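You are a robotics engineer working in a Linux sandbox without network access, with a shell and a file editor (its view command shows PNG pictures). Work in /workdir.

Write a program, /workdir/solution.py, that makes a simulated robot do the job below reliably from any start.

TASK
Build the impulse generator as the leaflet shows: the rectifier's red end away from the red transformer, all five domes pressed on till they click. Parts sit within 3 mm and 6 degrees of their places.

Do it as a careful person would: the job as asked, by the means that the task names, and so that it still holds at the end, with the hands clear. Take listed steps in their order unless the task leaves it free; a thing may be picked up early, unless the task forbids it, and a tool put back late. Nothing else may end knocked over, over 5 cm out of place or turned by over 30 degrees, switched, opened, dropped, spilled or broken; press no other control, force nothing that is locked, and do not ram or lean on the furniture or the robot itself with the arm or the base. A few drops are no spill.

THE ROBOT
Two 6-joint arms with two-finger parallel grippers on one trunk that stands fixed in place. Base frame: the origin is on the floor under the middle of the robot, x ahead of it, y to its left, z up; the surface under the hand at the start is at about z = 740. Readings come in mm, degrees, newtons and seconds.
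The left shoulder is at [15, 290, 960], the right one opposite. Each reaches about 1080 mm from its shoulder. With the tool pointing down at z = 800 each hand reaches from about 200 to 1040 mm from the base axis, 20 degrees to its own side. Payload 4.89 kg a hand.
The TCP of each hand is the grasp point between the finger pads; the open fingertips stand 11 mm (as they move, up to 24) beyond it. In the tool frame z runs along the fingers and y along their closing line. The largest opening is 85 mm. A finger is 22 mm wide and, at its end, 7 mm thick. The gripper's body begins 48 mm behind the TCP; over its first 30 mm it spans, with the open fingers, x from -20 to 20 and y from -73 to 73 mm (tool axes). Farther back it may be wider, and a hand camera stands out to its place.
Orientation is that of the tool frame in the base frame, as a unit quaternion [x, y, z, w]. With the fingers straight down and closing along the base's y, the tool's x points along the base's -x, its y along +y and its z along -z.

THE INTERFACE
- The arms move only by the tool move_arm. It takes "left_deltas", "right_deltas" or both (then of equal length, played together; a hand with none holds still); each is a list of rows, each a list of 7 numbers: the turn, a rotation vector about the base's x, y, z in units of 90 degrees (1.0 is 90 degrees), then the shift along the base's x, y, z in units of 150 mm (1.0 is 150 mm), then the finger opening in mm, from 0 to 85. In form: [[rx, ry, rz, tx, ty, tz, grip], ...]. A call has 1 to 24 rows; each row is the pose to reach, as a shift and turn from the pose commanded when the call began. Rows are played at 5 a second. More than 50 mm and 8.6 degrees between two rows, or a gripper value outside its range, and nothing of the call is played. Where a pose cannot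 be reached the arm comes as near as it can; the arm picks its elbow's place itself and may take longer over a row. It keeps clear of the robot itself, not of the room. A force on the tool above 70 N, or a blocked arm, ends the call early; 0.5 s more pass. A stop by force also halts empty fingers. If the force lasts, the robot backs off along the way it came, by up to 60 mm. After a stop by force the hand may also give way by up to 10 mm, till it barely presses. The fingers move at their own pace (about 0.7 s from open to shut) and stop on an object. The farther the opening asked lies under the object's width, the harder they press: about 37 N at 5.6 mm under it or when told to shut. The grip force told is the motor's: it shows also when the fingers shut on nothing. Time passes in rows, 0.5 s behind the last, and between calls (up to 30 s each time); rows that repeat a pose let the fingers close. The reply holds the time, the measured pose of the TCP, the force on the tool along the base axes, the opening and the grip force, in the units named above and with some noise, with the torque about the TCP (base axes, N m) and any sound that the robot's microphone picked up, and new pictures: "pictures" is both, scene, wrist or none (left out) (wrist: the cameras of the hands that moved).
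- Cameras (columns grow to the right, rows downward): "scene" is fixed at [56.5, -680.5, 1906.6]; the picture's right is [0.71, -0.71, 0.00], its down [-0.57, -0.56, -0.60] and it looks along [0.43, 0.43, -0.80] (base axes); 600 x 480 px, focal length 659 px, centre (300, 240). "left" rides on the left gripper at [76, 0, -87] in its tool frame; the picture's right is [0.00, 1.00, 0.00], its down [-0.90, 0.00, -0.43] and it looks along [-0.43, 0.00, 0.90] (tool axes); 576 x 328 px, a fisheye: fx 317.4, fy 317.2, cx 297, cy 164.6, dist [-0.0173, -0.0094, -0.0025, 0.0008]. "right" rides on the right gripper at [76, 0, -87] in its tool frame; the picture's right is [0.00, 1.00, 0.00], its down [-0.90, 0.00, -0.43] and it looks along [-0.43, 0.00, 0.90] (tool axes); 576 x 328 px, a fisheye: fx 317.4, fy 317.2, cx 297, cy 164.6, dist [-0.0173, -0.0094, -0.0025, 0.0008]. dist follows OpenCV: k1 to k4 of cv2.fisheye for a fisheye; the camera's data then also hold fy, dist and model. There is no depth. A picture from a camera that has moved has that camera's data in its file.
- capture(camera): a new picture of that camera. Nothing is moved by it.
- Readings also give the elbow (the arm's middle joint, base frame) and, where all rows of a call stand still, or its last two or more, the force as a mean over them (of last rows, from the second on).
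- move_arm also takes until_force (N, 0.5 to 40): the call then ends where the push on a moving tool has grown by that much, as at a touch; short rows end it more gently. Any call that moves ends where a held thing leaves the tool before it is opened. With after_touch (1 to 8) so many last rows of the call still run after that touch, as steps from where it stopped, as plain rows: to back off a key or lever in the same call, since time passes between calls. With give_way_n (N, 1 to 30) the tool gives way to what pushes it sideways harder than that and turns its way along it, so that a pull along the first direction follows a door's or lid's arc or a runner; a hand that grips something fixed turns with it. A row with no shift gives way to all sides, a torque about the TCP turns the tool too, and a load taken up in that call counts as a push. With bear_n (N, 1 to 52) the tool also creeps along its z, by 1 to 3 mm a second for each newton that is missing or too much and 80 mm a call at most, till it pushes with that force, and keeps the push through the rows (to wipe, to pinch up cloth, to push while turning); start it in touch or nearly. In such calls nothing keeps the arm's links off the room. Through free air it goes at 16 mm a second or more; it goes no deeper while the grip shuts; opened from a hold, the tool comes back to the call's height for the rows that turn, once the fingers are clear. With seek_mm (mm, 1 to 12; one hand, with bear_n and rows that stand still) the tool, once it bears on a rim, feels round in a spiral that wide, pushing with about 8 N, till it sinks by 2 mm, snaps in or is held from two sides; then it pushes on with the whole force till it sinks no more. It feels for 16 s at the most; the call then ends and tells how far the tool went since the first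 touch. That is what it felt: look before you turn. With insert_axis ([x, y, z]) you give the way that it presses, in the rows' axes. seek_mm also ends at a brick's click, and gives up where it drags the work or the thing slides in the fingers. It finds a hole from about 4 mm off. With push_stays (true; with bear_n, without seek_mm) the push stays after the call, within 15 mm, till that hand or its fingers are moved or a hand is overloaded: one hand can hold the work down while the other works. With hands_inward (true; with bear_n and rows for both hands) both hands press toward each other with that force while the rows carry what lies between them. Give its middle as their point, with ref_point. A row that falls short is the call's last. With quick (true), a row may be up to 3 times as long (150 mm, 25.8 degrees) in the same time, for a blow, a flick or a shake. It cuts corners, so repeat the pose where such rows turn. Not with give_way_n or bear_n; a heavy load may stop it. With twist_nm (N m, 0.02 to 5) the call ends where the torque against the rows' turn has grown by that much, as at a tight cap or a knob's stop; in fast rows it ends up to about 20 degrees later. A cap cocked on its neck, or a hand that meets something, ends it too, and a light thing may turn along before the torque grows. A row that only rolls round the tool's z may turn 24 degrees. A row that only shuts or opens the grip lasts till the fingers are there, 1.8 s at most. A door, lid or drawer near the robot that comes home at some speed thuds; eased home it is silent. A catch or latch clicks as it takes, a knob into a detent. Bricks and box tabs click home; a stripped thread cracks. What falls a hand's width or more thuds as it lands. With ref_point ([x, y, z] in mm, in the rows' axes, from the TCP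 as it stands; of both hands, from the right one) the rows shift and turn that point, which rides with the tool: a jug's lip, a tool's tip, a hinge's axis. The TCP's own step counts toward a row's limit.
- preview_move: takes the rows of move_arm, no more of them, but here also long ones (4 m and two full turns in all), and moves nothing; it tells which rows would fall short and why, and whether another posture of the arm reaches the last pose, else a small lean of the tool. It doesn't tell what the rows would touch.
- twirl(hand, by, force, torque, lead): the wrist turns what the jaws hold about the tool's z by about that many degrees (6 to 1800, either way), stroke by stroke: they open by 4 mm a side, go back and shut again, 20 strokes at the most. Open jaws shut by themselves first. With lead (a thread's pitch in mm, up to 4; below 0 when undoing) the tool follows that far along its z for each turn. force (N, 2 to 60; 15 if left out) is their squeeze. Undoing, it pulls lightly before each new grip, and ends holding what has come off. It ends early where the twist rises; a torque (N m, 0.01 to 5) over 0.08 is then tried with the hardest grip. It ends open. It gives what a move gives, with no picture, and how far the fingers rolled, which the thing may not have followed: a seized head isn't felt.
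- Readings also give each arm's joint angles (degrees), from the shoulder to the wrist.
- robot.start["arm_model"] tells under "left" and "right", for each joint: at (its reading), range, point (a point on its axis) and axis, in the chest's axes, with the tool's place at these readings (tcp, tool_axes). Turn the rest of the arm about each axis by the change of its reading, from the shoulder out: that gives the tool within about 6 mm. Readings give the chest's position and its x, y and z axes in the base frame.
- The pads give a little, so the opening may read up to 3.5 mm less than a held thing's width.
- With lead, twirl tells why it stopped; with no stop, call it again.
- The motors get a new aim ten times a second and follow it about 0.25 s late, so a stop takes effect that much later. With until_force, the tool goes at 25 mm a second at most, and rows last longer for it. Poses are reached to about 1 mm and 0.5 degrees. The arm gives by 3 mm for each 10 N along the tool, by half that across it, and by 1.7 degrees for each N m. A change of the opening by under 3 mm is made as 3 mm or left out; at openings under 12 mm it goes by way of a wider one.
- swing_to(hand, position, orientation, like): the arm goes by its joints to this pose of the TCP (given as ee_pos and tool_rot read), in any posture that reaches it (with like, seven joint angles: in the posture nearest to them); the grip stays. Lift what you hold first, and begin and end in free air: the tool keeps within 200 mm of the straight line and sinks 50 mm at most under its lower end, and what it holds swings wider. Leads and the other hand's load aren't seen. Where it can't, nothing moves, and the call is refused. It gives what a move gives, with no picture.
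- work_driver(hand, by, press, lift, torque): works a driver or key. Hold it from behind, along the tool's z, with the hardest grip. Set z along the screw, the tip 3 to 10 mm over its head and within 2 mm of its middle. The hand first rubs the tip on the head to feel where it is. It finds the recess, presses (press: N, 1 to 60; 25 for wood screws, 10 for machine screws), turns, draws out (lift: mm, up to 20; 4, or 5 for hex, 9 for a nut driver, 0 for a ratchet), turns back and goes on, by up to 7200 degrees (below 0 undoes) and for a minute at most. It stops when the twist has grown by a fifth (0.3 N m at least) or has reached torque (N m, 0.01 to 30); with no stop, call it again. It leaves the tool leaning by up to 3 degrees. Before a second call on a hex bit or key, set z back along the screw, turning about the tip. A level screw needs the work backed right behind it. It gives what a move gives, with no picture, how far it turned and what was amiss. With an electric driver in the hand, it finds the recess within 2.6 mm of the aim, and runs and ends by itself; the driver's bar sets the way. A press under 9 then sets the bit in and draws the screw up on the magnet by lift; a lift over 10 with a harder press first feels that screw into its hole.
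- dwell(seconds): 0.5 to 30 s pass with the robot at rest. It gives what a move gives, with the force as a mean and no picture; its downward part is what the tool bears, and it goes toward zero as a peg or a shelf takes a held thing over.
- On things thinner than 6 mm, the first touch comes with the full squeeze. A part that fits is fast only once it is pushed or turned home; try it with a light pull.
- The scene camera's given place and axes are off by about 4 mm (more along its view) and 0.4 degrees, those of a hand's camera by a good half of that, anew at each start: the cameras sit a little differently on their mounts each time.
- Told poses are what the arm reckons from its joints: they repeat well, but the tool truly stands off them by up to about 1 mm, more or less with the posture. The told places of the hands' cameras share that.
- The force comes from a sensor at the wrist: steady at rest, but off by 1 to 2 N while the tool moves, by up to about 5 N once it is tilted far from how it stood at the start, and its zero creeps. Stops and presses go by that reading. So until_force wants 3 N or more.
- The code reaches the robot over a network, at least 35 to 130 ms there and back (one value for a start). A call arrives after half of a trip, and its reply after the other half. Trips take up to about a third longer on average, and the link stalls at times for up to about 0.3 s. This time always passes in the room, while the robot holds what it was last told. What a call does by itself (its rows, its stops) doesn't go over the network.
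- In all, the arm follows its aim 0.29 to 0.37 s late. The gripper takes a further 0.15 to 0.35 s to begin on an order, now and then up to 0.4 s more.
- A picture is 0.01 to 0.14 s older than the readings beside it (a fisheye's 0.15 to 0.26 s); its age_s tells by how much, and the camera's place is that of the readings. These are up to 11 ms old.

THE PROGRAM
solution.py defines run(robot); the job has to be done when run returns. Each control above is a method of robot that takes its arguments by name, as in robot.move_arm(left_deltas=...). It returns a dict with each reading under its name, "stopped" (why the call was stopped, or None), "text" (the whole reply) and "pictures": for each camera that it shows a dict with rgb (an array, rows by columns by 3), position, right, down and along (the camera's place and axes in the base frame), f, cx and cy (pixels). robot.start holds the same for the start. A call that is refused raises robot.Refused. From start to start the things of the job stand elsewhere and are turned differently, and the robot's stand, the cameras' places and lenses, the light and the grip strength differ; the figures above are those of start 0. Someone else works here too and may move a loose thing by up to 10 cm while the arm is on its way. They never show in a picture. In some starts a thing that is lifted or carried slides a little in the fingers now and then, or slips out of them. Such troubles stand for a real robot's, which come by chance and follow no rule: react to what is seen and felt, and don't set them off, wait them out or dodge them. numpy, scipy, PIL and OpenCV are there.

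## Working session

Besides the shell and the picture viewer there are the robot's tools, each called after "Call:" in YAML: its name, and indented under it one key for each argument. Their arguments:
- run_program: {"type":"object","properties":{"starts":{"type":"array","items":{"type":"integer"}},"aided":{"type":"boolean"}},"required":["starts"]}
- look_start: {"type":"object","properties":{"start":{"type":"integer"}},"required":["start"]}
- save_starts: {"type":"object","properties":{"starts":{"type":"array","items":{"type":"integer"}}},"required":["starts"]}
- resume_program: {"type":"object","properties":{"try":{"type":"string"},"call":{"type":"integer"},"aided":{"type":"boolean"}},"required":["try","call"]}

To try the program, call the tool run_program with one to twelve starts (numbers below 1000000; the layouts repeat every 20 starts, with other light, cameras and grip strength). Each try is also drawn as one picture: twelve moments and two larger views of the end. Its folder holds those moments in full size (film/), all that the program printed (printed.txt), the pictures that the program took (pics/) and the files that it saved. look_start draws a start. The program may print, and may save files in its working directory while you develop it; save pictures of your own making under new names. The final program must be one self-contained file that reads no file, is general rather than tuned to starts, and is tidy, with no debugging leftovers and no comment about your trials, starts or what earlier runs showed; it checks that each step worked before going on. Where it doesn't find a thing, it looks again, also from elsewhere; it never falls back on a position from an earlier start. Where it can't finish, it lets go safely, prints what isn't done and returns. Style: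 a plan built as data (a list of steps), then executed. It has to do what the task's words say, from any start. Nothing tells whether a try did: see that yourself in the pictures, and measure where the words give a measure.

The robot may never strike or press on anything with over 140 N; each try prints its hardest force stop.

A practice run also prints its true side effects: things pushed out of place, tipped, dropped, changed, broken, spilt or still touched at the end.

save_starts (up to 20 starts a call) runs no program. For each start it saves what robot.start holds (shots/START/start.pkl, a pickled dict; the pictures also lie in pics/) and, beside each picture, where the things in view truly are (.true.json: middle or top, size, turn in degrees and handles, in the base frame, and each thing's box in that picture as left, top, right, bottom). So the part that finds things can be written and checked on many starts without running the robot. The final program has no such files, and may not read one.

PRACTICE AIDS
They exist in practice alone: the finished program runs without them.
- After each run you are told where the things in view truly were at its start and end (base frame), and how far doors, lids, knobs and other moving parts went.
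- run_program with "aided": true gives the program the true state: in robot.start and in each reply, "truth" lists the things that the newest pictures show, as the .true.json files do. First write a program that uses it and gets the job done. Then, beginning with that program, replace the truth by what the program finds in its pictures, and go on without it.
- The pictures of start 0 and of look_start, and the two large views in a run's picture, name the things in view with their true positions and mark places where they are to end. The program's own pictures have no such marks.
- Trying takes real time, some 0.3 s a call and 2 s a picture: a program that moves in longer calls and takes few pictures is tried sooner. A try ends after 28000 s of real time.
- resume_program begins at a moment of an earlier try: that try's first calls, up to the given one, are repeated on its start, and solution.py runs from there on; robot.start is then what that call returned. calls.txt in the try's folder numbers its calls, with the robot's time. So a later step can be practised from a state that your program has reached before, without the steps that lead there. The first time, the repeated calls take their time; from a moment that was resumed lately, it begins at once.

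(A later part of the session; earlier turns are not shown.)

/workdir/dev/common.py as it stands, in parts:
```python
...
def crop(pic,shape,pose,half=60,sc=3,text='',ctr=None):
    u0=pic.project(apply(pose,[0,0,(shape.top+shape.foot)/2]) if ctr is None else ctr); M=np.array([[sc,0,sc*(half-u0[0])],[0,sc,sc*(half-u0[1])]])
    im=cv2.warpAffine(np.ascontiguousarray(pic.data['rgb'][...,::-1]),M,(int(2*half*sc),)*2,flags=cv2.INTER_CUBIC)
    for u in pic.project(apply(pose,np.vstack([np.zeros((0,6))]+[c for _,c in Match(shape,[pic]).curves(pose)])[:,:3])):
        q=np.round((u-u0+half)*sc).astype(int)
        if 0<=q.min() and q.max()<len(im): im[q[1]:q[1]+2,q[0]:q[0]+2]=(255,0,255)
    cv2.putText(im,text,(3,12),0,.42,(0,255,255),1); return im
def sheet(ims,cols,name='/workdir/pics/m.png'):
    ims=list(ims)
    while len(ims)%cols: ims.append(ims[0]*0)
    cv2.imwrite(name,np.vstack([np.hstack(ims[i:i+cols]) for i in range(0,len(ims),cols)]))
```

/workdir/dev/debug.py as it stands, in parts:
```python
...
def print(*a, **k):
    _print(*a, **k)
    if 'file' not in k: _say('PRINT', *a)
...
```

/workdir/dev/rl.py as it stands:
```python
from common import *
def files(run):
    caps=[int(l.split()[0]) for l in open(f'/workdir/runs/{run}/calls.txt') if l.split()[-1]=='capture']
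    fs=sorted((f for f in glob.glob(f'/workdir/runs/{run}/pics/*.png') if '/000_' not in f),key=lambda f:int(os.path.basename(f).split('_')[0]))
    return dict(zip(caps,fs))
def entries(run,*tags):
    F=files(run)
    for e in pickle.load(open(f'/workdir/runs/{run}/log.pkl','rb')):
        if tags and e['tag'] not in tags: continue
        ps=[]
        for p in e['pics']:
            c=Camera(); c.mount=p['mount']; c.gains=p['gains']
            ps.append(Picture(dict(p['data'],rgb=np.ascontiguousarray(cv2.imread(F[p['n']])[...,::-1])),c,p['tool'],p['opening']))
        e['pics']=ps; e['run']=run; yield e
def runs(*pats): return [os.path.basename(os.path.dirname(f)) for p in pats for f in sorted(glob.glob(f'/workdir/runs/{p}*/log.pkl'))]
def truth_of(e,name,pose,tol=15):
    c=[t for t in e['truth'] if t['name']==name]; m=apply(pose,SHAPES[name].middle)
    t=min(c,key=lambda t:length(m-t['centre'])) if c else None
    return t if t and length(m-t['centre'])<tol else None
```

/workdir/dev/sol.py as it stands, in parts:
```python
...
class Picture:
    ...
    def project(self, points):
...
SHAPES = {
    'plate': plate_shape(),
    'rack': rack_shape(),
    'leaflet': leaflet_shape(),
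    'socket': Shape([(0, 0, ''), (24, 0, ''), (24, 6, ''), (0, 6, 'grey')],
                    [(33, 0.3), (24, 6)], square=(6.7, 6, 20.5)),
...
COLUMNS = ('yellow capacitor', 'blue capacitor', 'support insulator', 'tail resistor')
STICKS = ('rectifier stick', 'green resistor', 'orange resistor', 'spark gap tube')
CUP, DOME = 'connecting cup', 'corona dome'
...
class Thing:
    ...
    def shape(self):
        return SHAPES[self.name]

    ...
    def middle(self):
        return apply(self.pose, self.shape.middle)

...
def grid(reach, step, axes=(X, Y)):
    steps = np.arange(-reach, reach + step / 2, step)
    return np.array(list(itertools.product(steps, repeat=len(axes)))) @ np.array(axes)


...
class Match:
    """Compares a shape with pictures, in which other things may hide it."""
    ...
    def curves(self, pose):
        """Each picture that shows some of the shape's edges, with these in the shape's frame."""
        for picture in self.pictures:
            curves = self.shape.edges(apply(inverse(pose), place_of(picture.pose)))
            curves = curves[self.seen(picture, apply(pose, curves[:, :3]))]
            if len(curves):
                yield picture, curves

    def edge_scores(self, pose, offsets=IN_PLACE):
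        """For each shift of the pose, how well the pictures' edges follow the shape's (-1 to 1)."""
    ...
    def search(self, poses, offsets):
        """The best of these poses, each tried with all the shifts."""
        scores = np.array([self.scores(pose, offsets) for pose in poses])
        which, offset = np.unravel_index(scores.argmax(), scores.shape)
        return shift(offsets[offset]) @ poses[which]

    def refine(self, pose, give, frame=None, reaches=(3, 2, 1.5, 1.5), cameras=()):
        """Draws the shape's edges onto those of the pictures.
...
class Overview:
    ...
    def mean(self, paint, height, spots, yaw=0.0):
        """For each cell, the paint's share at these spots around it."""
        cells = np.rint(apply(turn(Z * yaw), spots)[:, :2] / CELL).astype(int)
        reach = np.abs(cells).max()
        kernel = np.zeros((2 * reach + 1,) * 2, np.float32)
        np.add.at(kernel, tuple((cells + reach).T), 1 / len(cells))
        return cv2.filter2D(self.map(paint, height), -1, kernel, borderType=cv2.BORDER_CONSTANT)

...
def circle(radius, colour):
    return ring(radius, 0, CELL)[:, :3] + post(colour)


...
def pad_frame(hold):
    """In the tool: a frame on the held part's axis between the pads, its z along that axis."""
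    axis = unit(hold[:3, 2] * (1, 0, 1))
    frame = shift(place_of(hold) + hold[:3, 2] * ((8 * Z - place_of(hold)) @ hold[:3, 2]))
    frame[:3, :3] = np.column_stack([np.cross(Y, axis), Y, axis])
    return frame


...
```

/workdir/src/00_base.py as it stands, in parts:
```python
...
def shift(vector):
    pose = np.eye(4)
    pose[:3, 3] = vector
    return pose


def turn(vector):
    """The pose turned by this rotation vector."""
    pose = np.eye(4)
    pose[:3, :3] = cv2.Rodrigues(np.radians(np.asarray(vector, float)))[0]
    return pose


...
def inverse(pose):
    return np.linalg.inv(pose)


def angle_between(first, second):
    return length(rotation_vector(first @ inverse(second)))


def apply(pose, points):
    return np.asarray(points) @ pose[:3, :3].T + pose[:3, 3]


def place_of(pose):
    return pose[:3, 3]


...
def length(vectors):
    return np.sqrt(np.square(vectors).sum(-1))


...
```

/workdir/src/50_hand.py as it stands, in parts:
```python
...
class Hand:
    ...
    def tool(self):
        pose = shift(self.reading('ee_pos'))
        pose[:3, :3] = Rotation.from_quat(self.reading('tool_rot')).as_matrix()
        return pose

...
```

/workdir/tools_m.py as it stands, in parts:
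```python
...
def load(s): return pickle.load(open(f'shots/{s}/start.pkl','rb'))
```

View /workdir/pics/m.png

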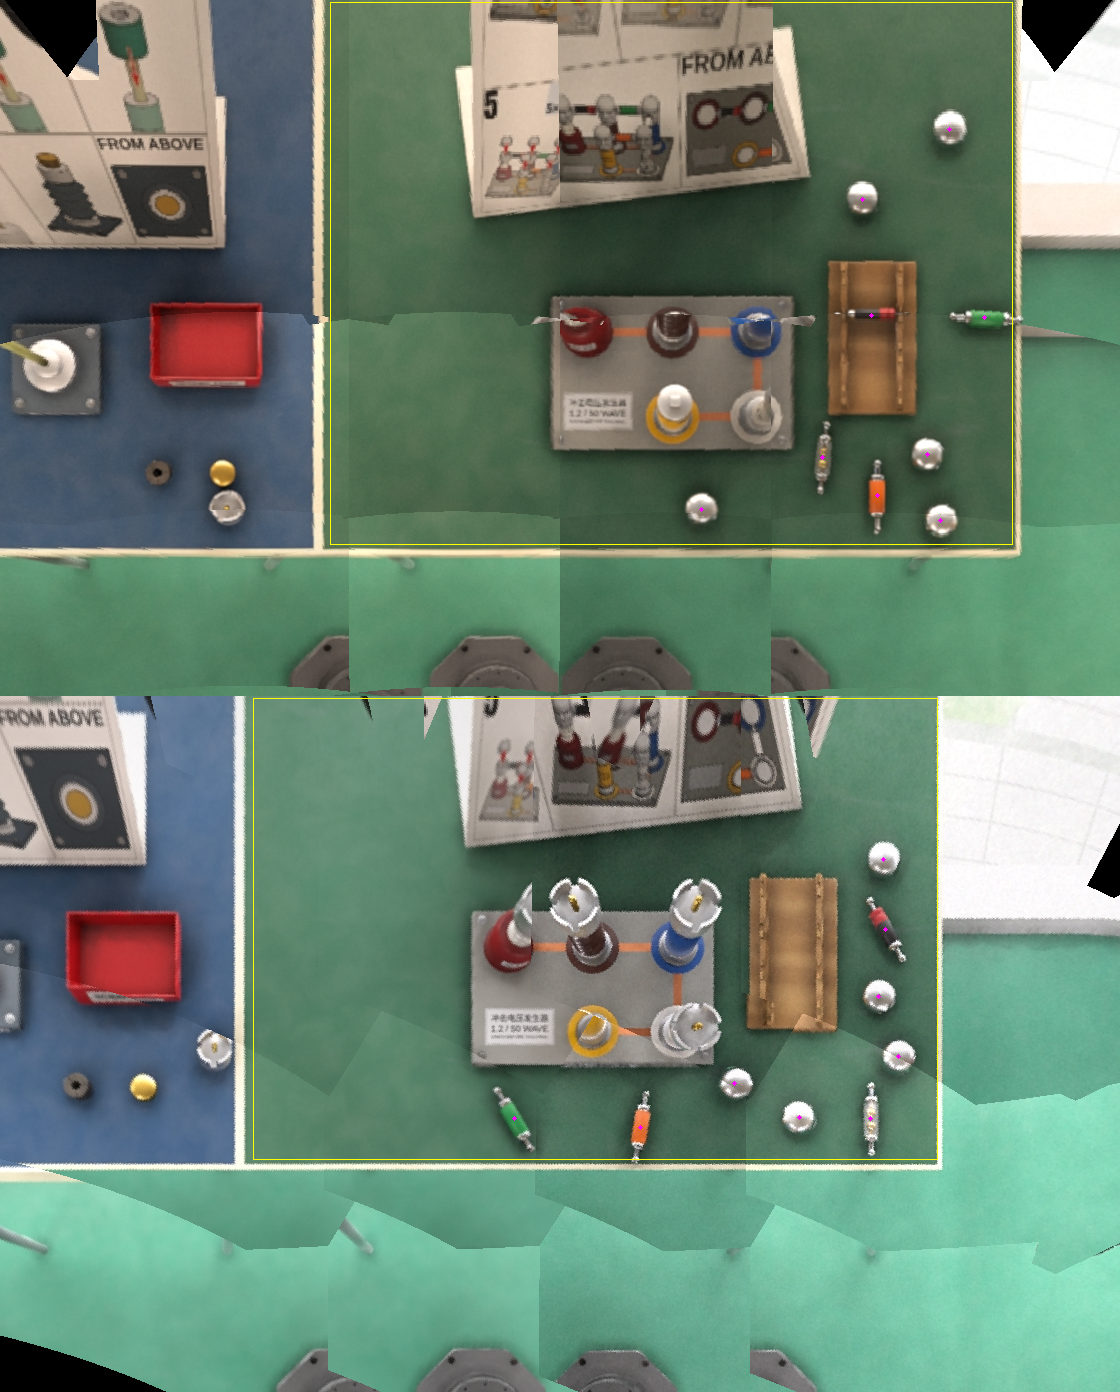

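```bash
cd /workdir/dev && cat > t_cal.py <<'E'
from rl import *
for run in runs('017'):
    e=next(x for x in pickle.load(open(f'/workdir/runs/{run}/log.pkl','rb')) if x['tag']=='stock')
    m={p['side']:p['mount'] for p in e['pics']}; print(run,len(e['pics']),place_of(e['fixed']['plate']).round(1),{k:v.round(2).tolist() for k,v in m.items()})
C=pickle.load(open('calib.pkl','rb')); M=np.array([C[s][k] for s in C for k in ('left','right')]); print(M.std(0).round(2),np.abs(M).max(0).round(2))
e=next(entries('017_start115','stock')); P=e['fixed']['plate']; ims=[]
for p in e['pics'][12:18]:
    im=np.ascontiguousarray(p.data['rgb'][...,::-1])
    for _,c in Match(SHAPES['plate'],[p]).curves(P):
        for u in p.project(apply(P,c[:,:3])): cv2.circle(im,tuple(np.rint(u).astype(int)),1,(255,0,255),-1)
    ims.append(im)
sheet([ims[k] for k in (0,3,1,4,2,5)],2)
E
python t_cal.py; grep -n -A22 "STEP fit the corona dome at blue" ../runs/017_start114/log.txt | cut -c1-230
```

```text
017_start104 18 [694.6   9.4 754. ] {'left': [0.13, 0.56, -4.98, -0.25, 0.45, 0.1], 'right': [-0.79, 1.34, 2.97, -0.14, -0.14, -0.12]}
017_start107 18 [595.1  59.7 754. ] {'left': [-0.59, 0.92, 3.17, 0.05, 0.07, -0.3], 'right': [1.68, 0.78, -4.37, -0.04, -0.13, 0.07]}
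017_start109 18 [ 644.3 -139.9  754. ] {'left': [-0.75, -0.55, 1.22, -0.11, 0.11, -0.01], 'right': [0.5, 1.85, -4.42, -0.06, 0.05, 0.1]}
017_start110 18 [545.2   9.9 754. ] {'left': [0.35, 1.39, -0.56, -0.12, -0.03, 0.14], 'right': [0.41, 0.16, -2.24, -0.27, -0.25, -0.13]}
017_start112 18 [645.2   9.7 754. ] {'left': [1.68, -0.88, 0.08, -0.06, 0.16, 0.11], 'right': [-1.12, 1.38, -0.29, 0.06, 0.12, -0.21]}
017_start114 18 [695.3  59.5 754. ] {'left': [-1.89, -0.07, -1.94, -0.08, -0.03, 0.24], 'right': [-0.08, 0.03, -1.09, 0.04, -0.19, -0.13]}
017_start115 18 [694.8 -90.3 754. ] {'left': [2.97, 6.4, 2.46, 0.72, 0.03, -0.26], 'right': [2.15, 3.37, 1.86, -0.19, -0.1, -0.08]}
017_start119 18 [745.2 -40.1 754. ] {'left': [2.6, 1.2, 1.13, -0.07, 0.19, 0.06], 'right': [2.76, 0.59, -1.65, -0.04, 0.09, -0.11]}
[1.29 1.57 2.69 0.15 0.15 0.18] [2.33 2.98 6.   0.53 0.4  0.45]
140:[428 950s] STEP fit the corona dome at blue cpu 193
141-[432 959s]   close corona dome [ 616.1 -335.5  752. ] moved 0.4 like 0.80 err [ 0.1 -0.5  0. ] yaw 0.0 tilt 0.0/0
142-[436 969s]   picked corona dome by right [ 616.4 -335.1  764.1] yaw -10 off 0 open 41.0 hold [ 0.2 -0.  24.1]
143-[438 974s]   hold corona dome shift [0.2 0.1 0.1] turn [ 0. -0. -0.] like 0.73 open 41.0 err [-1.6 -0.7  4.3] yaw 0.0 tilt 0.3/0 | before err [-1.4 -0.6  4.4] yaw 0.0 tilt 0.3/0
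144-[442 981s]    touch [-0.  -0.4 18.2] from goal, F [-1.  -0.4  0.3] open 41.0
145-[443 982s]   lower corona dome -> False at [745.3 -43.4 894.8] yaw 50 off 0 part [745.  -43.7 882.6]
146-[445 984s]   hold corona dome shift [ 0.  -0.2  0. ] turn [-0.  0.  0.] like 0.74 open 41.0 err [-1.3 -0.6  4.2] yaw 0.0 tilt 0.3/1 | before err [-1.4 -0.5  4.2] yaw 0.0 tilt 0.3/1
147-[449 991s]    touch [ 0.  -0.1 18.1] from goal, F [-1.7 -0.6  0.3] open 41.0
148-[450 993s]   lower corona dome -> False at [745.5 -43.6 894.8] yaw 47 off 0 part [745.2 -43.9 882.6]
149-[452 994s]   hold corona dome shift [0.1 0.  0.1] turn [-0. -0.  0.] like 0.68 open 41.0 err [-1.1 -1.1  4. ] yaw 0.0 tilt 0.1/1 | before err [-1.  -1.   4.1] yaw 0.0 tilt 0.1/1
150-[456 1001s]    touch [ 0.  -0.2 17.9] from goal, F [-1.1 -0.2  1. ] open 41.0
151-[457 1003s]   lower corona dome -> False at [745.3 -43.5 894.9] yaw 54 off 0 part [745.  -44.  882.6]
152-[459 1005s]   hold corona dome shift [-0.1 -0.1 -0. ] turn [ 0. -0. -0.] like 0.68 open 41.0 err [-1.1 -0.9  4.4] yaw 0.0 tilt 0.2/1 | before err [-1.3 -0.9  4.3] yaw 0.0 tilt 0.2/1
153-[463 1012s]    touch [ 0.5 -0.6 18.3] from goal, F [-1.2 -1.1  0.6] open 41.0
154-[464 1013s]   lower corona dome -> False at [744.7 -42.2 894.9] yaw 50 off 0 part [744.6 -42.7 882.6]
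155-[466 1015s]   hold corona dome shift [0.3 0.4 0.1] turn [ 0.  0. -0.] like 0.72 open 41.0 err [-2.  -0.9  4.3] yaw 0.0 tilt 0.2/1 | before err [-1.5 -1.   4.4] yaw 0.0 tilt 0.2/1
156-[470 1021s]    touch [ 0.2  0.1 24.2] from goal, F [-0.4 -0.4  0.6] open 41.0
157-[471 1023s]   lower corona dome -> False at [746.8 -43.9 894.9] yaw 50 off 0 part [746.2 -44.3 882.6]
158-[473 1025s]   hold corona dome shift [0.  0.8 0.1] turn [ 0.  0. -0.] like 0.69 open 41.0 err [-2.7 -0.4  4.2] yaw 0.0 tilt 0.2/1 | before err [-2.  -0.9  4.3] yaw 0.0 tilt 0.2/1
159-[477 1031s]    touch [ 0.1  0.1 24. ] from goal, F [-0.8 -0.3  0.7] open 41.0
160-[478 1032s]   lower corona dome -> False at [746.4 -42.9 895. ] yaw 50 off 0 part [745.1 -42.8 882.6]
161-[480 1034s]   hold corona dome shift [ 0.1 -0.   0.1] turn [ 0.  0. -0.] like 0.70 open 41.0 err [-2.4 -0.9  3.3] yaw 0.0 tilt 0.2/1 | before err [-2.3 -0.8  3.4] yaw 0.0 tilt 0.2/1
162-[484 1041s]    touch [-0.6  0.4 17.9] from goal, F [-1.4 -0.3  1. ] open 41.0
```

View /workdir/pics/m.png

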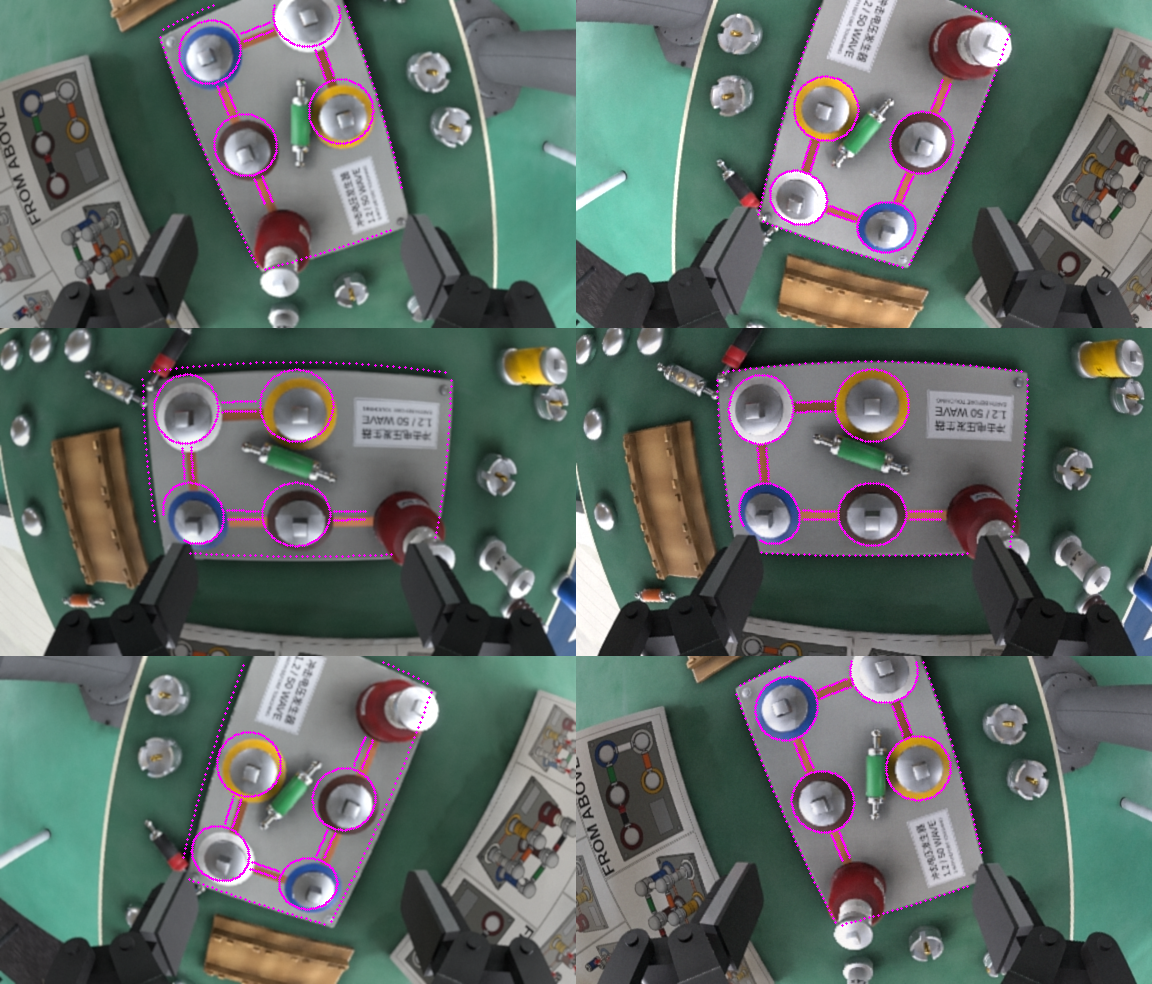

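```bash
cd /workdir/dev && grep -E "hold corona|PRINT|lower corona.*True" ../runs/017_start114/log.txt | awk 'NR<=4 || NR>=16' | cut -c1-175 | awk 'NR<=14 || NR%3==0'; cat > t_dh.py <<'E'
from rl import *
ims=[]
for e in entries('017_start114','hold'):
    if e['name']==DOME and e['call'] in (438,445,479) or (e['name']==DOME and len(ims)<2):
        p=e['pics'][0]; pose=p.tool@e['before']; t=truth_of(e,DOME,pose); tp=shift(np.array(t['centre'])-apply(pose,SHAPES[DOME].middle))@pose
        m=Match(SHAPES[DOME],[p]); c=apply(pose,Z*12)
        ims+=[crop(p,SHAPES[DOME],q,75,2.2,f"{e['call']} {lab} {m.edge_scores(q)[0]:.2f}",c) for lab,q in (('before',pose),('truth',tp))]
sheet(ims[:6],2)
E
python t_dh.py
```

```text
[206 432s] PRINT fit the connecting cup at blue: the right arm was stopped: stopped in row 6 (right hand): the held thing left the tool; the commanded pose is now the measured
[383 868s]   hold corona dome shift [-0.3 -0.  -0.1] turn [ 0. -0.  0.] like 0.77 open 42.1 err [ 48.9 443.9 176. ] yaw 0.0 tilt 0.1/0 | before err [ 48.7 444.1 175.9] yaw 0.0
[388 876s]   lower corona dome -> True at [746.3 164.  894.9] yaw -40 off 0 part [746.3 164.  882.6]
[410 922s]   hold corona dome shift [-0.4  0.6 -0.1] turn [-0.  0. -0.] like 0.64 open 41.8 err [ 41.5 375.9 175.3] yaw 0.0 tilt 0.1/0 | before err [ 41.8 375.3 175.2] yaw 0.0
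[508 1075s]   hold corona dome shift [0.1 0.  0.1] turn [-0. -0.  0.] like 0.66 open 41.0 err [-2.3 -1.1  3.2] yaw 0.0 tilt 0.3/1 | before err [-2.2 -1.1  3.2] yaw 0.0 tilt 0.
[515 1085s]   hold corona dome shift [-0.  -0.4  0. ] turn [-0.  0.  0.] like 0.66 open 41.0 err [-2.  -1.   3.6] yaw 0.0 tilt 0.3/1 | before err [-2.4 -0.8  3.7] yaw 0.0 tilt
[522 1095s]   hold corona dome shift [-0.2  0.3  0.1] turn [-0. -0.  0.] like 0.64 open 41.0 err [-1.7 -0.2  3.5] yaw 0.0 tilt 0.3/1 | before err [-1.5 -0.6  3.5] yaw 0.0 tilt
[527 1103s] PRINT fit the corona dome at blue: the corona dome does not go home
[531 1109s]   hold corona dome shift [-0.2 -0.3  0.1] turn [-0.  0.  0.] like 0.60 open 41.0 err [-1.8 -0.5  3. ] yaw 0.0 tilt 0.3/2 | before err [-2.1 -0.4  3.1] yaw 0.0 tilt
[536 1120s]   lower corona dome -> True at [533.6 187.3 764.9] yaw 50 off 0 part [533.  187.3 752. ]
[579 1202s]   hold corona dome shift [-0.9  0.3 -0.1] turn [ 0. -0.  0.] like 0.31 open 41.8 err [-0.3 -0.3  0.7] yaw 0.0 tilt 0.1/0 | before err [-1.1  0.2  0.6] yaw 0.0 tilt
[586 1212s]   hold corona dome shift [-0.7  0.2 -0.1] turn [0. 0. 0.] like 0.61 open 41.8 err [ 0.1 -0.1  0.4] yaw 0.0 tilt 0.1/0 | before err [-0.5  0.3  0.3] yaw 0.0 tilt 0.
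[593 1222s]   hold corona dome shift [-0.5  0.  -0.1] turn [ 0. -0. -0.] like 0.74 open 41.8 err [ 1.3 -1.1  0.6] yaw 0.0 tilt 0.1/0 | before err [ 1.  -0.8  0.5] yaw 0.0 tilt
[600 1233s]   hold corona dome shift [-0.2  0.1 -0.1] turn [-0.  0. -0.] like 0.78 open 41.8 err [ 1.2 -0.7  0.4] yaw 0.0 tilt 0.1/0 | before err [ 1.  -0.6  0.3] yaw 0.0 tilt
[607 1243s]   hold corona dome shift [-0.1 -0.5 -0.1] turn [0. 0. 0.] like 0.76 open 41.8 err [ 0.8 -0.9  0.3] yaw 0.0 tilt 0.3/1 | before err [ 1.1 -0.5  0.2] yaw 0.0 tilt 0.
[628 1273s]   hold corona dome shift [ 0.   0.2 -0.1] turn [-0.  0. -0.] like 0.76 open 41.8 err [ 0.6 -2.   0.5] yaw 0.0 tilt 0.1/1 | before err [ 0.5 -2.1  0.4] yaw 0.0 tilt
[649 1303s]   hold corona dome shift [ 0.1 -0.  -0.1] turn [0. 0. 0.] like 0.77 open 41.8 err [ 1.2 -1.2  0.3] yaw 0.0 tilt 0.1/1 | before err [ 1.2 -1.2  0.2] yaw 0.0 tilt 0.
[707 1404s]   hold corona dome shift [0.6 0.4 0.1] turn [-0. -0. -0.] like 0.72 open 41.0 err [-1.   0.9  4.5] yaw 0.0 tilt 0.1/1 | before err [-0.4  0.7  4.6] yaw 0.0 tilt 0.
[728 1435s]   hold corona dome shift [0.1 0.9 0.1] turn [-0.  0.  0.] like 0.74 open 41.0 err [-2.3  1.4  3.9] yaw 0.0 tilt 0.2/0 | before err [-1.9  0.6  3.9] yaw 0.0 tilt 0.
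[749 1465s]   hold corona dome shift [-0.   0.1  0.1] turn [0. 0. 0.] like 0.71 open 41.0 err [-2.5  0.7  3.4] yaw 0.0 tilt 0.3/0 | before err [-2.5  0.6  3.5] yaw 0.0 tilt 0.
[770 1496s]   hold corona dome shift [-0.2 -0.4  0.1] turn [-0. -0. -0.] like 0.67 open 41.0 err [-1.9  1.1  3.2] yaw 0.0 tilt 0.2/1 | before err [-2.3  1.4  3.3] yaw 0.0 tilt
[791 1526s]   hold corona dome shift [-0.1  0.1  0.1] turn [0. 0. 0.] like 0.73 open 41.0 err [-2.2  0.7  3.8] yaw 0.0 tilt 0.0/1 | before err [-2.3  0.5  3.9] yaw 0.0 tilt 0.
[805 1550s]   lower corona dome -> True at [534.3 187.1 764.9] yaw 30 off 0 part [533.  187.3 752. ]
[876 1686s]   hold corona dome shift [-0.6  0.5 -0. ] turn [0. 0. 0.] like 0.57 open 41.8 err [ 0.2  0.5 -0.1] yaw -0.0 tilt 0.3/0 | before err [-0.1 -0.2 -0.2] yaw -0.0 tilt Traceback (most recent call last):
  File "/workdir/dev/t_dh.py", line 5, in <module>
    p=e['pics'][0]; pose=p.tool@e['before']; t=truth_of(e,DOME,pose); tp=shift(np.array(t['centre'])-apply(pose,SHAPES[DOME].middle))@pose
                                                                                        ~^^^^^^^^^^
TypeError: 'NoneType' object is not subscriptable
```

View /workdir/pics/m.png

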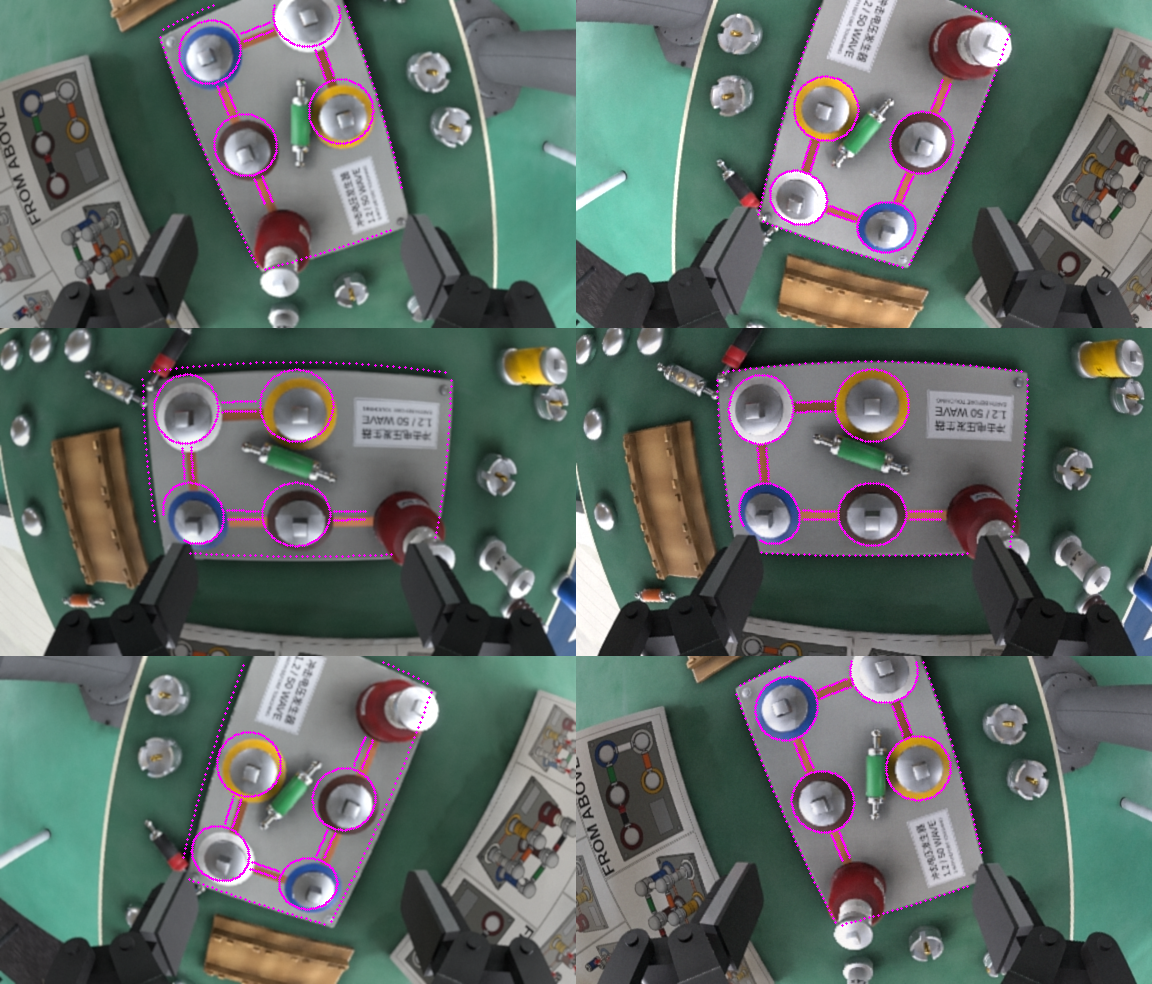

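```bash
cd /workdir/dev && sed -i "s/if e\['name'\]==DOME and e\['call'\] in (438,445,479) or.*/if e['call'] in (438,579,707):/" t_dh.py && python t_dh.py; awk -F'[][ ]' '$2>=570 && $2<=712' ../runs/017_start114/log.txt | grep -v "hold corona" | sed -E 's/from goal, F.*//; s/corona dome//g' | cut -c1-150
```

```text
[573 1187s]   close  [534.2 188.3 752. ] moved 0.7 like 0.72 err [-0.8  0.3  0. ] yaw 0.0 tilt 0.0/0
[577 1197s]   picked  by left [534.  188.2 764. ] yaw -10 off 0 open 41.8 hold [-0.1 -0.  24. ]
[583 1209s]    touch [-0.1  0.1 20.7] 
[584 1210s]   lower  -> False at [748.1 -42.  894.5] yaw -50 off 0 part [749.  -42.6 882.6]
[590 1219s]    touch [ 0.7  0.1 20.5] 
[591 1221s]   lower  -> False at [747.7 -42.2 894.4] yaw -54 off 0 part [749.1 -43.3 882.6]
[597 1229s]    touch [ 0.8  0.3 20.9] 
[598 1231s]   lower  -> False at [747.  -42.4 894.3] yaw -47 off 0 part [748.8 -43.6 882.6]
[604 1239s]    touch [ 0.6 -0.2 21. ] 
[605 1241s]   lower  -> False at [745.5 -41.9 894.2] yaw -50 off 0 part [747.5 -43.4 882.6]
[611 1249s]    touch [ 0.2  0.5 20.9] 
[612 1251s]   lower  -> False at [748.1 -41.4 894.1] yaw -50 off 0 part [749.7 -43.2 882.6]
[618 1259s]    touch [ 0.6 -0.4 20.9] 
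[619 1261s]   lower  -> False at [746.6 -40.4 894. ] yaw -50 off 0 part [748.6 -42.2 882.6]
[625 1269s]    touch [ 0.2 -0.3 20.9] 
[626 1271s]   lower  -> False at [747.  -42.6 893.9] yaw -50 off 0 part [748.7 -44.7 882.6]
[632 1280s]    touch [ 0.6  0.2 21.2] 
[633 1281s]   lower  -> False at [747.5 -41.4 893.8] yaw -57 off 0 part [749.1 -43.6 882.6]
[639 1290s]    touch [ 0.6  0.1 21.1] 
[640 1291s]   lower  -> False at [747.  -41.8 893.7] yaw -43 off 0 part [749.  -43.5 882.6]
[646 1300s]    touch [ 0.7  0.  21.1] 
[647 1302s]   lower  -> False at [747.6 -39.8 893.7] yaw -60 off 0 part [749.3 -41.9 882.6]
[653 1310s]    touch [ 0.4  0.  14.9] 
[654 1311s]   lower  -> True at [745.  -42.6 893.6] yaw -60 off 0 part [746.7 -44.7 882.6]
[657 1316s]   sits False off seat [0. 0. 0.] like 0.53 err [ 3.   1.6 -1.4] yaw 0.0 tilt 0.0/0
[657 1316s] PRINT fit the  at blue: the  does not sit as it should
[686 1362s]   sits True off seat [-2.5  2.3  0. ] like 0.81 err [ 0.5  3.9 -1.4] yaw 0.0 tilt 0.0/0
[686 1362s] stock 2/2 cpu 0 plate [695.3  59.5 754. ] [('coron', 715, -296, 752), ('coron', 934, -316, 752)]
[686 1362s] STEP press the  at blue cpu 203
[690 1370s]    touch [ 0.3 -0.2  9.8] 
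[696 1378s]    ! None heard: snap
[697 1379s] STEP fit the  at white cpu 203
[701 1389s]   close  [ 715.8 -294.4  752. ] moved 1.9 like 0.75 err [-0.2  0.6  0. ] yaw 0.0 tilt 0.0/0
[705 1400s]   picked  by right [ 715.7 -294.2  763.9] yaw 0 off 0 open 41.8 hold [-0.  -0.  23.9]
[711 1411s]    touch [-0.3  0.1 18. ] 
[712 1412s]   lower  -> False at [641.2 -44.2 894.6] yaw 20 off 0 part [640.6 -43.9 882.6]
```

View /workdir/pics/m.png

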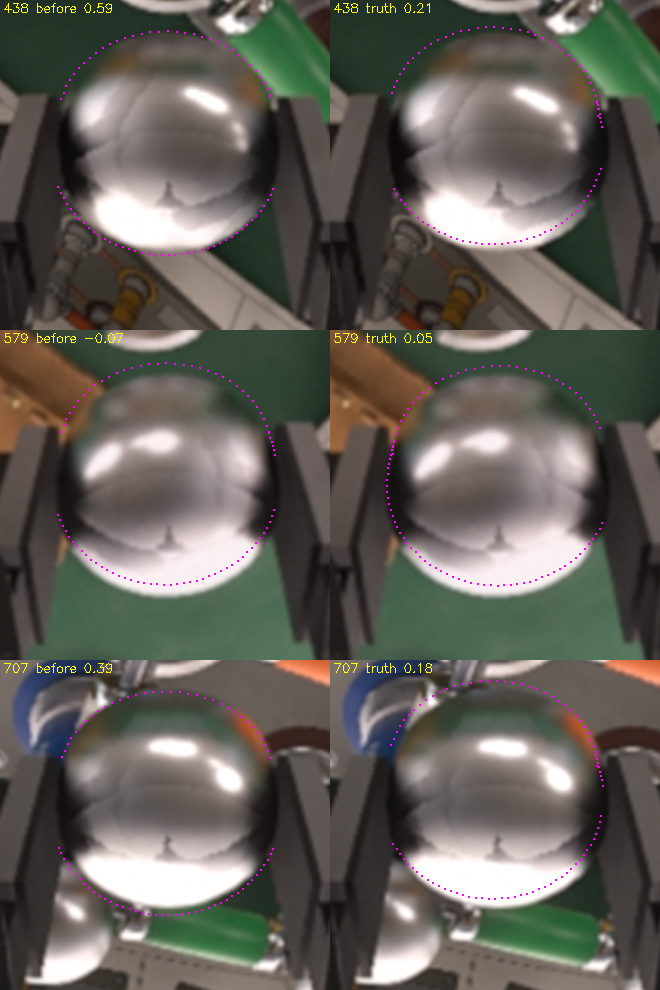

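```bash
cd /workdir/dev && cat > t_slide.py <<'E'
from rl import *
for run in runs('009','010','011','015','017'):
    if '100' in run or '101' in run or run=='017_start115': continue
    L=pickle.load(open(f'/workdir/runs/{run}/log.pkl','rb')); out=[]; n=0
    for a,e in zip(L,L[1:]):
        if e['tag']!='hold' or a['tag']!='close': continue
        tool=e['pics'][0]['tool']; pose=tool@e['before']; t=truth_of(e,e['name'],pose,30)
        if not t: continue
        n+=1; d=tool[:3,:3].T@(t['centre']-apply(pose,SHAPES[e['name']].middle)); est=apply(e['hold'],SHAPES[e['name']].middle)-apply(e['before'],SHAPES[e['name']].middle)
        if length(d)>2.0: out.append(f"{e['name'][:4]} true{d.round(1)} est{est.round(1)} tilt{t['tilt']}")
    if out: print(run,n,*out,sep=' | ')
E
python t_slide.py
```

```text
009_start1 | 14 | tail true[ 0.3 -0.5  4.7] est[0.1 0.1 3.7] tilt0
009_start13 | 15 | rect true[-0.7 -0.9 -2. ] est[-2.2 -0.3  1.8] tilt99 | spar true[-1.  -0.2  1.8] est[-0.3  0.2  0.6] tilt18
009_start4 | 17 | spar true[ 0.8  0.  -2. ] est[-5.3  0.8  4.8] tilt0
011_start42 | 18 | tail true[ 0.8 -0.1  5.2] est[0.4 0.8 5.3] tilt0
015_start2013 | 24 | blue true[0.2 0.3 2. ] est[0.  0.1 0.1] tilt0
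015_start2017 | 17 | spar true[-2.  -1.2  0.5] est[-0.2  1.  -0.2] tilt54
015_start2018 | 28 | tail true[ 0.5  0.5 19.5] est[-2.1  0.3 13.7] tilt0
017_start104 | 18 | coro true[-2.5 -0.5 -0.4] est[-0.7 -0.4 -0.1] tilt0
017_start114 | 20 | coro true[-1.4 -0.7  4.4] est[0.2 0.1 0.1] tilt0 | coro true[-0.1 -0.8  4.6] est[0.6 0.4 0.1] tilt1
```

```bash
cd /workdir/dev && cat > t_base.py <<'E'
from rl import *
E=list(entries('017_start114','hold','sits','stock')); ims=[]
built=None
for e in E:
    if 'built' in e: built=[Thing(*x) for x in e['built']]
    if e['tag']=='hold' and e['call'] in (438,522,579,653-4,707,876):
        p=e['pics'][0]; held=Thing(DOME,p.tool@e['hold']); cups=[t for t in built if t.name==CUP]; c=min(cups,key=lambda t:length(t.middle-held.middle))
        m=Match(c.shape,[p],[t for t in built if t is not c and t.name!='socket']+[held]); q=m.refine(c.pose,(1.2,1.2,0,0,0,0)); t=truth_of(e,CUP,c.pose)
        print(e['call'],p.side if hasattr(p,'side') else '',c.middle.round(1),apply(q,c.shape.middle).round(1),t and (t['centre'],t['tilt']),'%.2f %.2f'%(m.edge_scores(c.pose)[0],m.edge_scores(q)[0]))
        im=crop(p,c.shape,q,60,3,str(e['call'])); ims.append(im)
sheet(ims,3)
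E
python t_base.py
```

```text
438  [745.9 -45.3 861.6] [745.  -43.7 861.6] ([745.0, -45.0, 862.0], 0) 0.18 0.62
522  [745.9 -45.3 861.6] [745.1 -43.8 861.6] ([745.0, -45.0, 862.0], 0) 0.29 0.62
579  [748.1 -42.2 861.6] [749.  -42.6 861.6] ([745.0, -45.0, 862.0], 0) 0.06 0.12
649  [748.1 -42.2 861.6] [748.5 -43.2 861.6] ([745.0, -45.0, 862.0], 0) 0.10 0.14
707  [639.9 -44.3 861.6] [640.6 -43.9 861.6] ([640.0, -45.0, 862.0], 0) 0.62 0.69
876  [639.9  61.  861.6] [640.1  60.7 861.6] ([640.0, 60.0, 862.0], 0) 0.52 0.55
```

View /workdir/pics/m.png

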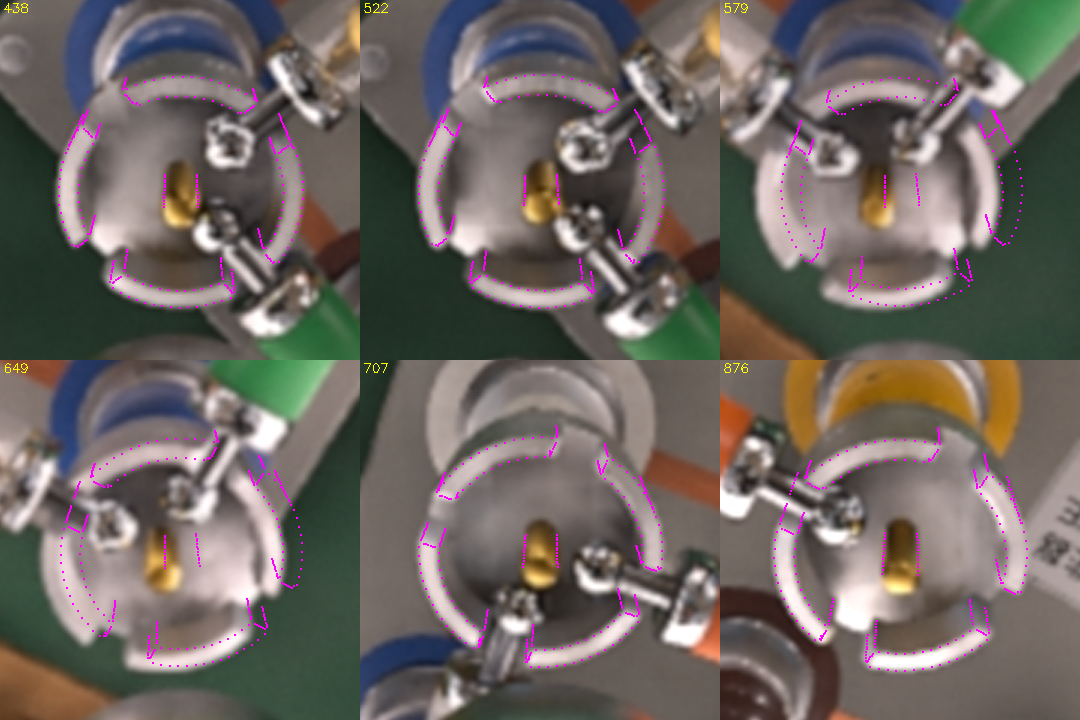

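```bash
cd /workdir/dev && cat > t_free.py <<'E'
from rl import *
R={}
for run in runs('017'):
    if run=='017_start115': continue
    prev=None
    for e in entries(run,'hold','close'):
        first=prev=='close'; prev=e['tag']
        if e['tag']!='hold' or not first: continue
        p=e['pics'][0]; tool=p.tool; name=e['name']; sh=SHAPES[name]; m=Match(sh,[p]); frame=tool@pad_frame(e['before'])
        spin,tilt=3*(name in COLUMNS),4*(name!=DOME)
        before=m.refine(tool@e['before'],(0,.4,0,0,0,0),frame)
        steady=m.refine(m.search([before],grid(2,.5,[tool[:3,0]])),(.5,.3,.15,0,0,spin),frame)
        offs=np.array([x*tool[:3,0]-z*Z for x in np.arange(-5,5.1,.7) for z in np.arange(-6,22,.7)])
        free=m.search([frame@turn(Y*a)@inverse(frame)@before for a in range(-3*tilt,3*tilt+1,4)],offs)
        free=m.refine(free,(1,.3,1,0,tilt/8,spin),frame)
        d=lambda q:(tool[:3,:3].T@(apply(q,sh.middle)-apply(tool@e['before'],sh.middle)))
        t=truth_of(e,name,tool@e['before'],30); tr=t and (tool[:3,:3].T@(t['centre']-apply(tool@e['before'],sh.middle))).round(1)
        R.setdefault(name[:5] if name not in STICKS else 'stick',[]).append((run[-3:],e['call'],d(steady).round(1),d(free).round(1),round(angle_between(free,before),1),round(m.edge_scores(steady)[0],2),round(m.edge_scores(free)[0],2),tr))
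for k,v in R.items():
    F=np.array([r[3] for r in v]); S=np.array([r[2] for r in v]); print(k,len(v),'steady',S.mean(0).round(1),S.std(0).round(1),'free',F.mean(0).round(1),F.std(0).round(1))
    for r in v:
        if abs(r[3][2])>1.3 or abs(r[3][0])>1.6 or r[6]>r[5]+.06: print('    ',*r)
E
python t_free.py
```

```text
stick 30 steady [-0.6  0.3  0.1] [0.6 0.4 0.2] free [-1.   0.3  1.2] [1.8 0.5 2.4]
     104 239 [-1.  -0.1  0.2] [-1.7 -0.1  1.8] 0.3 0.53 0.54 [-0.3  0.  -0.8]
     104 330 [-0.5 -0.1  0.1] [-2.9  0.1  2. ] 3.9 0.32 0.38 [ 0.3  0.  -1.2]
     104 350 [ 0.5 -0.3  0. ] [-2.2 -0.2  4.4] 0.1 0.51 0.5 [-0.3  0.1  0.5]
     107 279 [-1.   0.6 -0. ] [-3.3  0.2  4.9] 4.0 0.5 0.53 [ 1.   0.2 -0.6]
     107 318 [-1.   0.3  0.2] [-2.6  0.2  3.7] 0.0 0.5 0.5 [ 0.1 -0.  -0.5]
     109 54 [-1.5  0.4  0.3] [0.  0.5 0.3] 3.6 0.53 0.6 [-0.3 -0.7  0.2]
     110 52 [-1.4  0.9  0.6] [ 0.1  1.  -1.4] 0.4 0.45 0.49 [ 0.6  0.6 -0.3]
     110 73 [-1.   0.4  0.4] [ 2.6  0.3 -4.1] 12.0 0.52 0.52 [ 0.4  0.2 -0.1]
     110 285 [-0.1  0.5  0.3] [ 1.6  0.4 -1.5] 3.4 0.52 0.52 [0.3 0.2 0.4]
     110 324 [-0.5  1.1  0.2] [-4.4  1.   4.9] 3.8 0.45 0.44 [ 0.2  0.  -0.2]
     110 343 [-1.   0.3  0.5] [-3.   0.4  4. ] 0.0 0.48 0.51 [ 0.   0.6 -0.3]
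     112 81 [-0.6  0.4 -0.3] [-0.8  0.4  1.2] 3.3 0.45 0.53 [-0.4 -0.3 -0.3]
     112 101 [-1.   0.4  0. ] [-4.8 -0.3  7. ] 0.3 0.36 0.38 [ 0.4 -0.7  0.1]
     114 344 [-0.9  0.3  0.4] [-4.1  0.4  4.4] 3.6 0.37 0.39 [0.3 0.1 0.4]
     119 51 [0.5 0.4 0.1] [-0.6  0.3  1.5] 0.4 0.61 0.63 [ 1.   0.1 -0. ]
     119 69 [-0.6  0.2 -0.2] [-2.6 -0.1  2.7] 0.3 0.44 0.44 [-0.1  0.5 -0.5]
     119 88 [-1.9  0.2  0.2] [ 2.3  0.3 -3.3] 3.9 0.52 0.56 [-1.1 -0.4 -0.5]
suppo 14 steady [-0.3  0.  -0.2] [0.3 0.4 0.1] free [ 0.3  0.  -0.9] [0.3 0.4 0.4]
     109 70 [-0.6  0.9 -0.2] [ 0.4  0.9 -1.4] 1.7 0.57 0.57 [-0.1 -0.1 -0.6]
     112 311 [-0.4 -0.1 -0.3] [ 0.5 -0.1 -1.4] 0.3 0.63 0.65 [-0.6  0.3 -0.4]
     112 478 [-0.6 -0.1 -0.1] [ 0.8 -0.1 -1.4] 1.1 0.6 0.63 [0.4 0.  0.1]
blue  6 steady [-0.2  0.2 -0.2] [0.4 0.5 0.1] free [-1.   0.2 -0.4] [2.2 0.5 0.6]
     119 122 [ 0.5  0.3 -0.4] [-5.9  0.2  0.6] 8.9 0.6 0.57 [ 0.4 -0.2 -0.4]
tail  6 steady [-0.2  0.3 -0.1] [0.2 0.4 0. ] free [-0.2  0.3 -0.5] [1.1 0.5 1.3]
     109 103 [-0.3  0.6 -0.1] [-2.7  0.4  2.5] 4.1 0.62 0.43 [ 0.2 -0.9 -0.2]
     114 142 [-0.1  0.4 -0.1] [ 0.6  0.4 -1.4] 1.7 0.62 0.64 [ 1.4  0.5 -0.4]
yello 6 steady [-0.1  0.2 -0.1] [0.2 0.7 0. ] free [ 0.1  0.2 -0.4] [0.3 0.7 0.3]
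conne 28 steady [-0.4  0.3 -0.1] [0.3 0.4 0.1] free [-0.4  0.3 -0.1] [0.7 0.4 0.7]
     104 256 [-1.1 -0.8 -0.1] [-2.9 -0.7  1.8] 3.3 0.58 0.59 [-1.2 -0.6 -0.5]
     107 208 [-0.5  0.3 -0. ] [-2.8  0.3  2.7] 3.6 0.57 0.6 [ 0.8  0.2 -0.2]
coron 22 steady [-1.2  0.4 -0.1] [1.  0.3 0.1] free [-1.   0.4 -0.5] [1.  0.4 1.3]
     104 368 [-2.4 -0.4 -0.1] [-1.3 -0.6 -1.6] 0.0 0.7 0.75 [-2.5 -0.5 -0.4]
     104 479 [-1.4  0.2 -0.1] [-0.8  0.2 -0.8] 0.0 0.59 0.66 None
     110 390 [-1.2  1.  -0.1] [-0.3  1.  -1.4] 0.0 0.65 0.65 None
     110 418 [-1.5  0.8 -0. ] [-4.3  0.5  2.6] 0.0 0.59 0.52 None
     110 473 [-1.   0.7 -0.1] [-0.   0.9 -1.5] 0.0 0.63 0.68 [ 0.5  0.3 -0.4]
     114 410 [-1.5  0.6 -0.1] [-0.5  0.6 -1.4] 0.0 0.61 0.63 None
     114 438 [0.6 0.1 0.1] [-1.4  0.4  2.2] 0.0 0.54 0.62 [-1.4 -0.7  4.4]
     114 579 [-2.9  0.3 -0.1] [-2.5  0.3 -0.7] 0.0 0.65 0.65 [-0.8  0.7  0.6]
     114 707 [1.9 0.4 0.1] [-1.2  0.5  3.2] 0.0 0.51 0.73 [-0.1 -0.8  4.6]
     114 848 [-2.7  0.2 -0.1] [-2.3  0.1 -0.7] 0.0 0.64 0.65 [-0.6  0.1 -0.4]
     114 876 [-2.   0.5 -0. ] [-0.2  0.5 -2. ] 0.0 0.57 0.6 [-0.2  0.1 -0.2]
```

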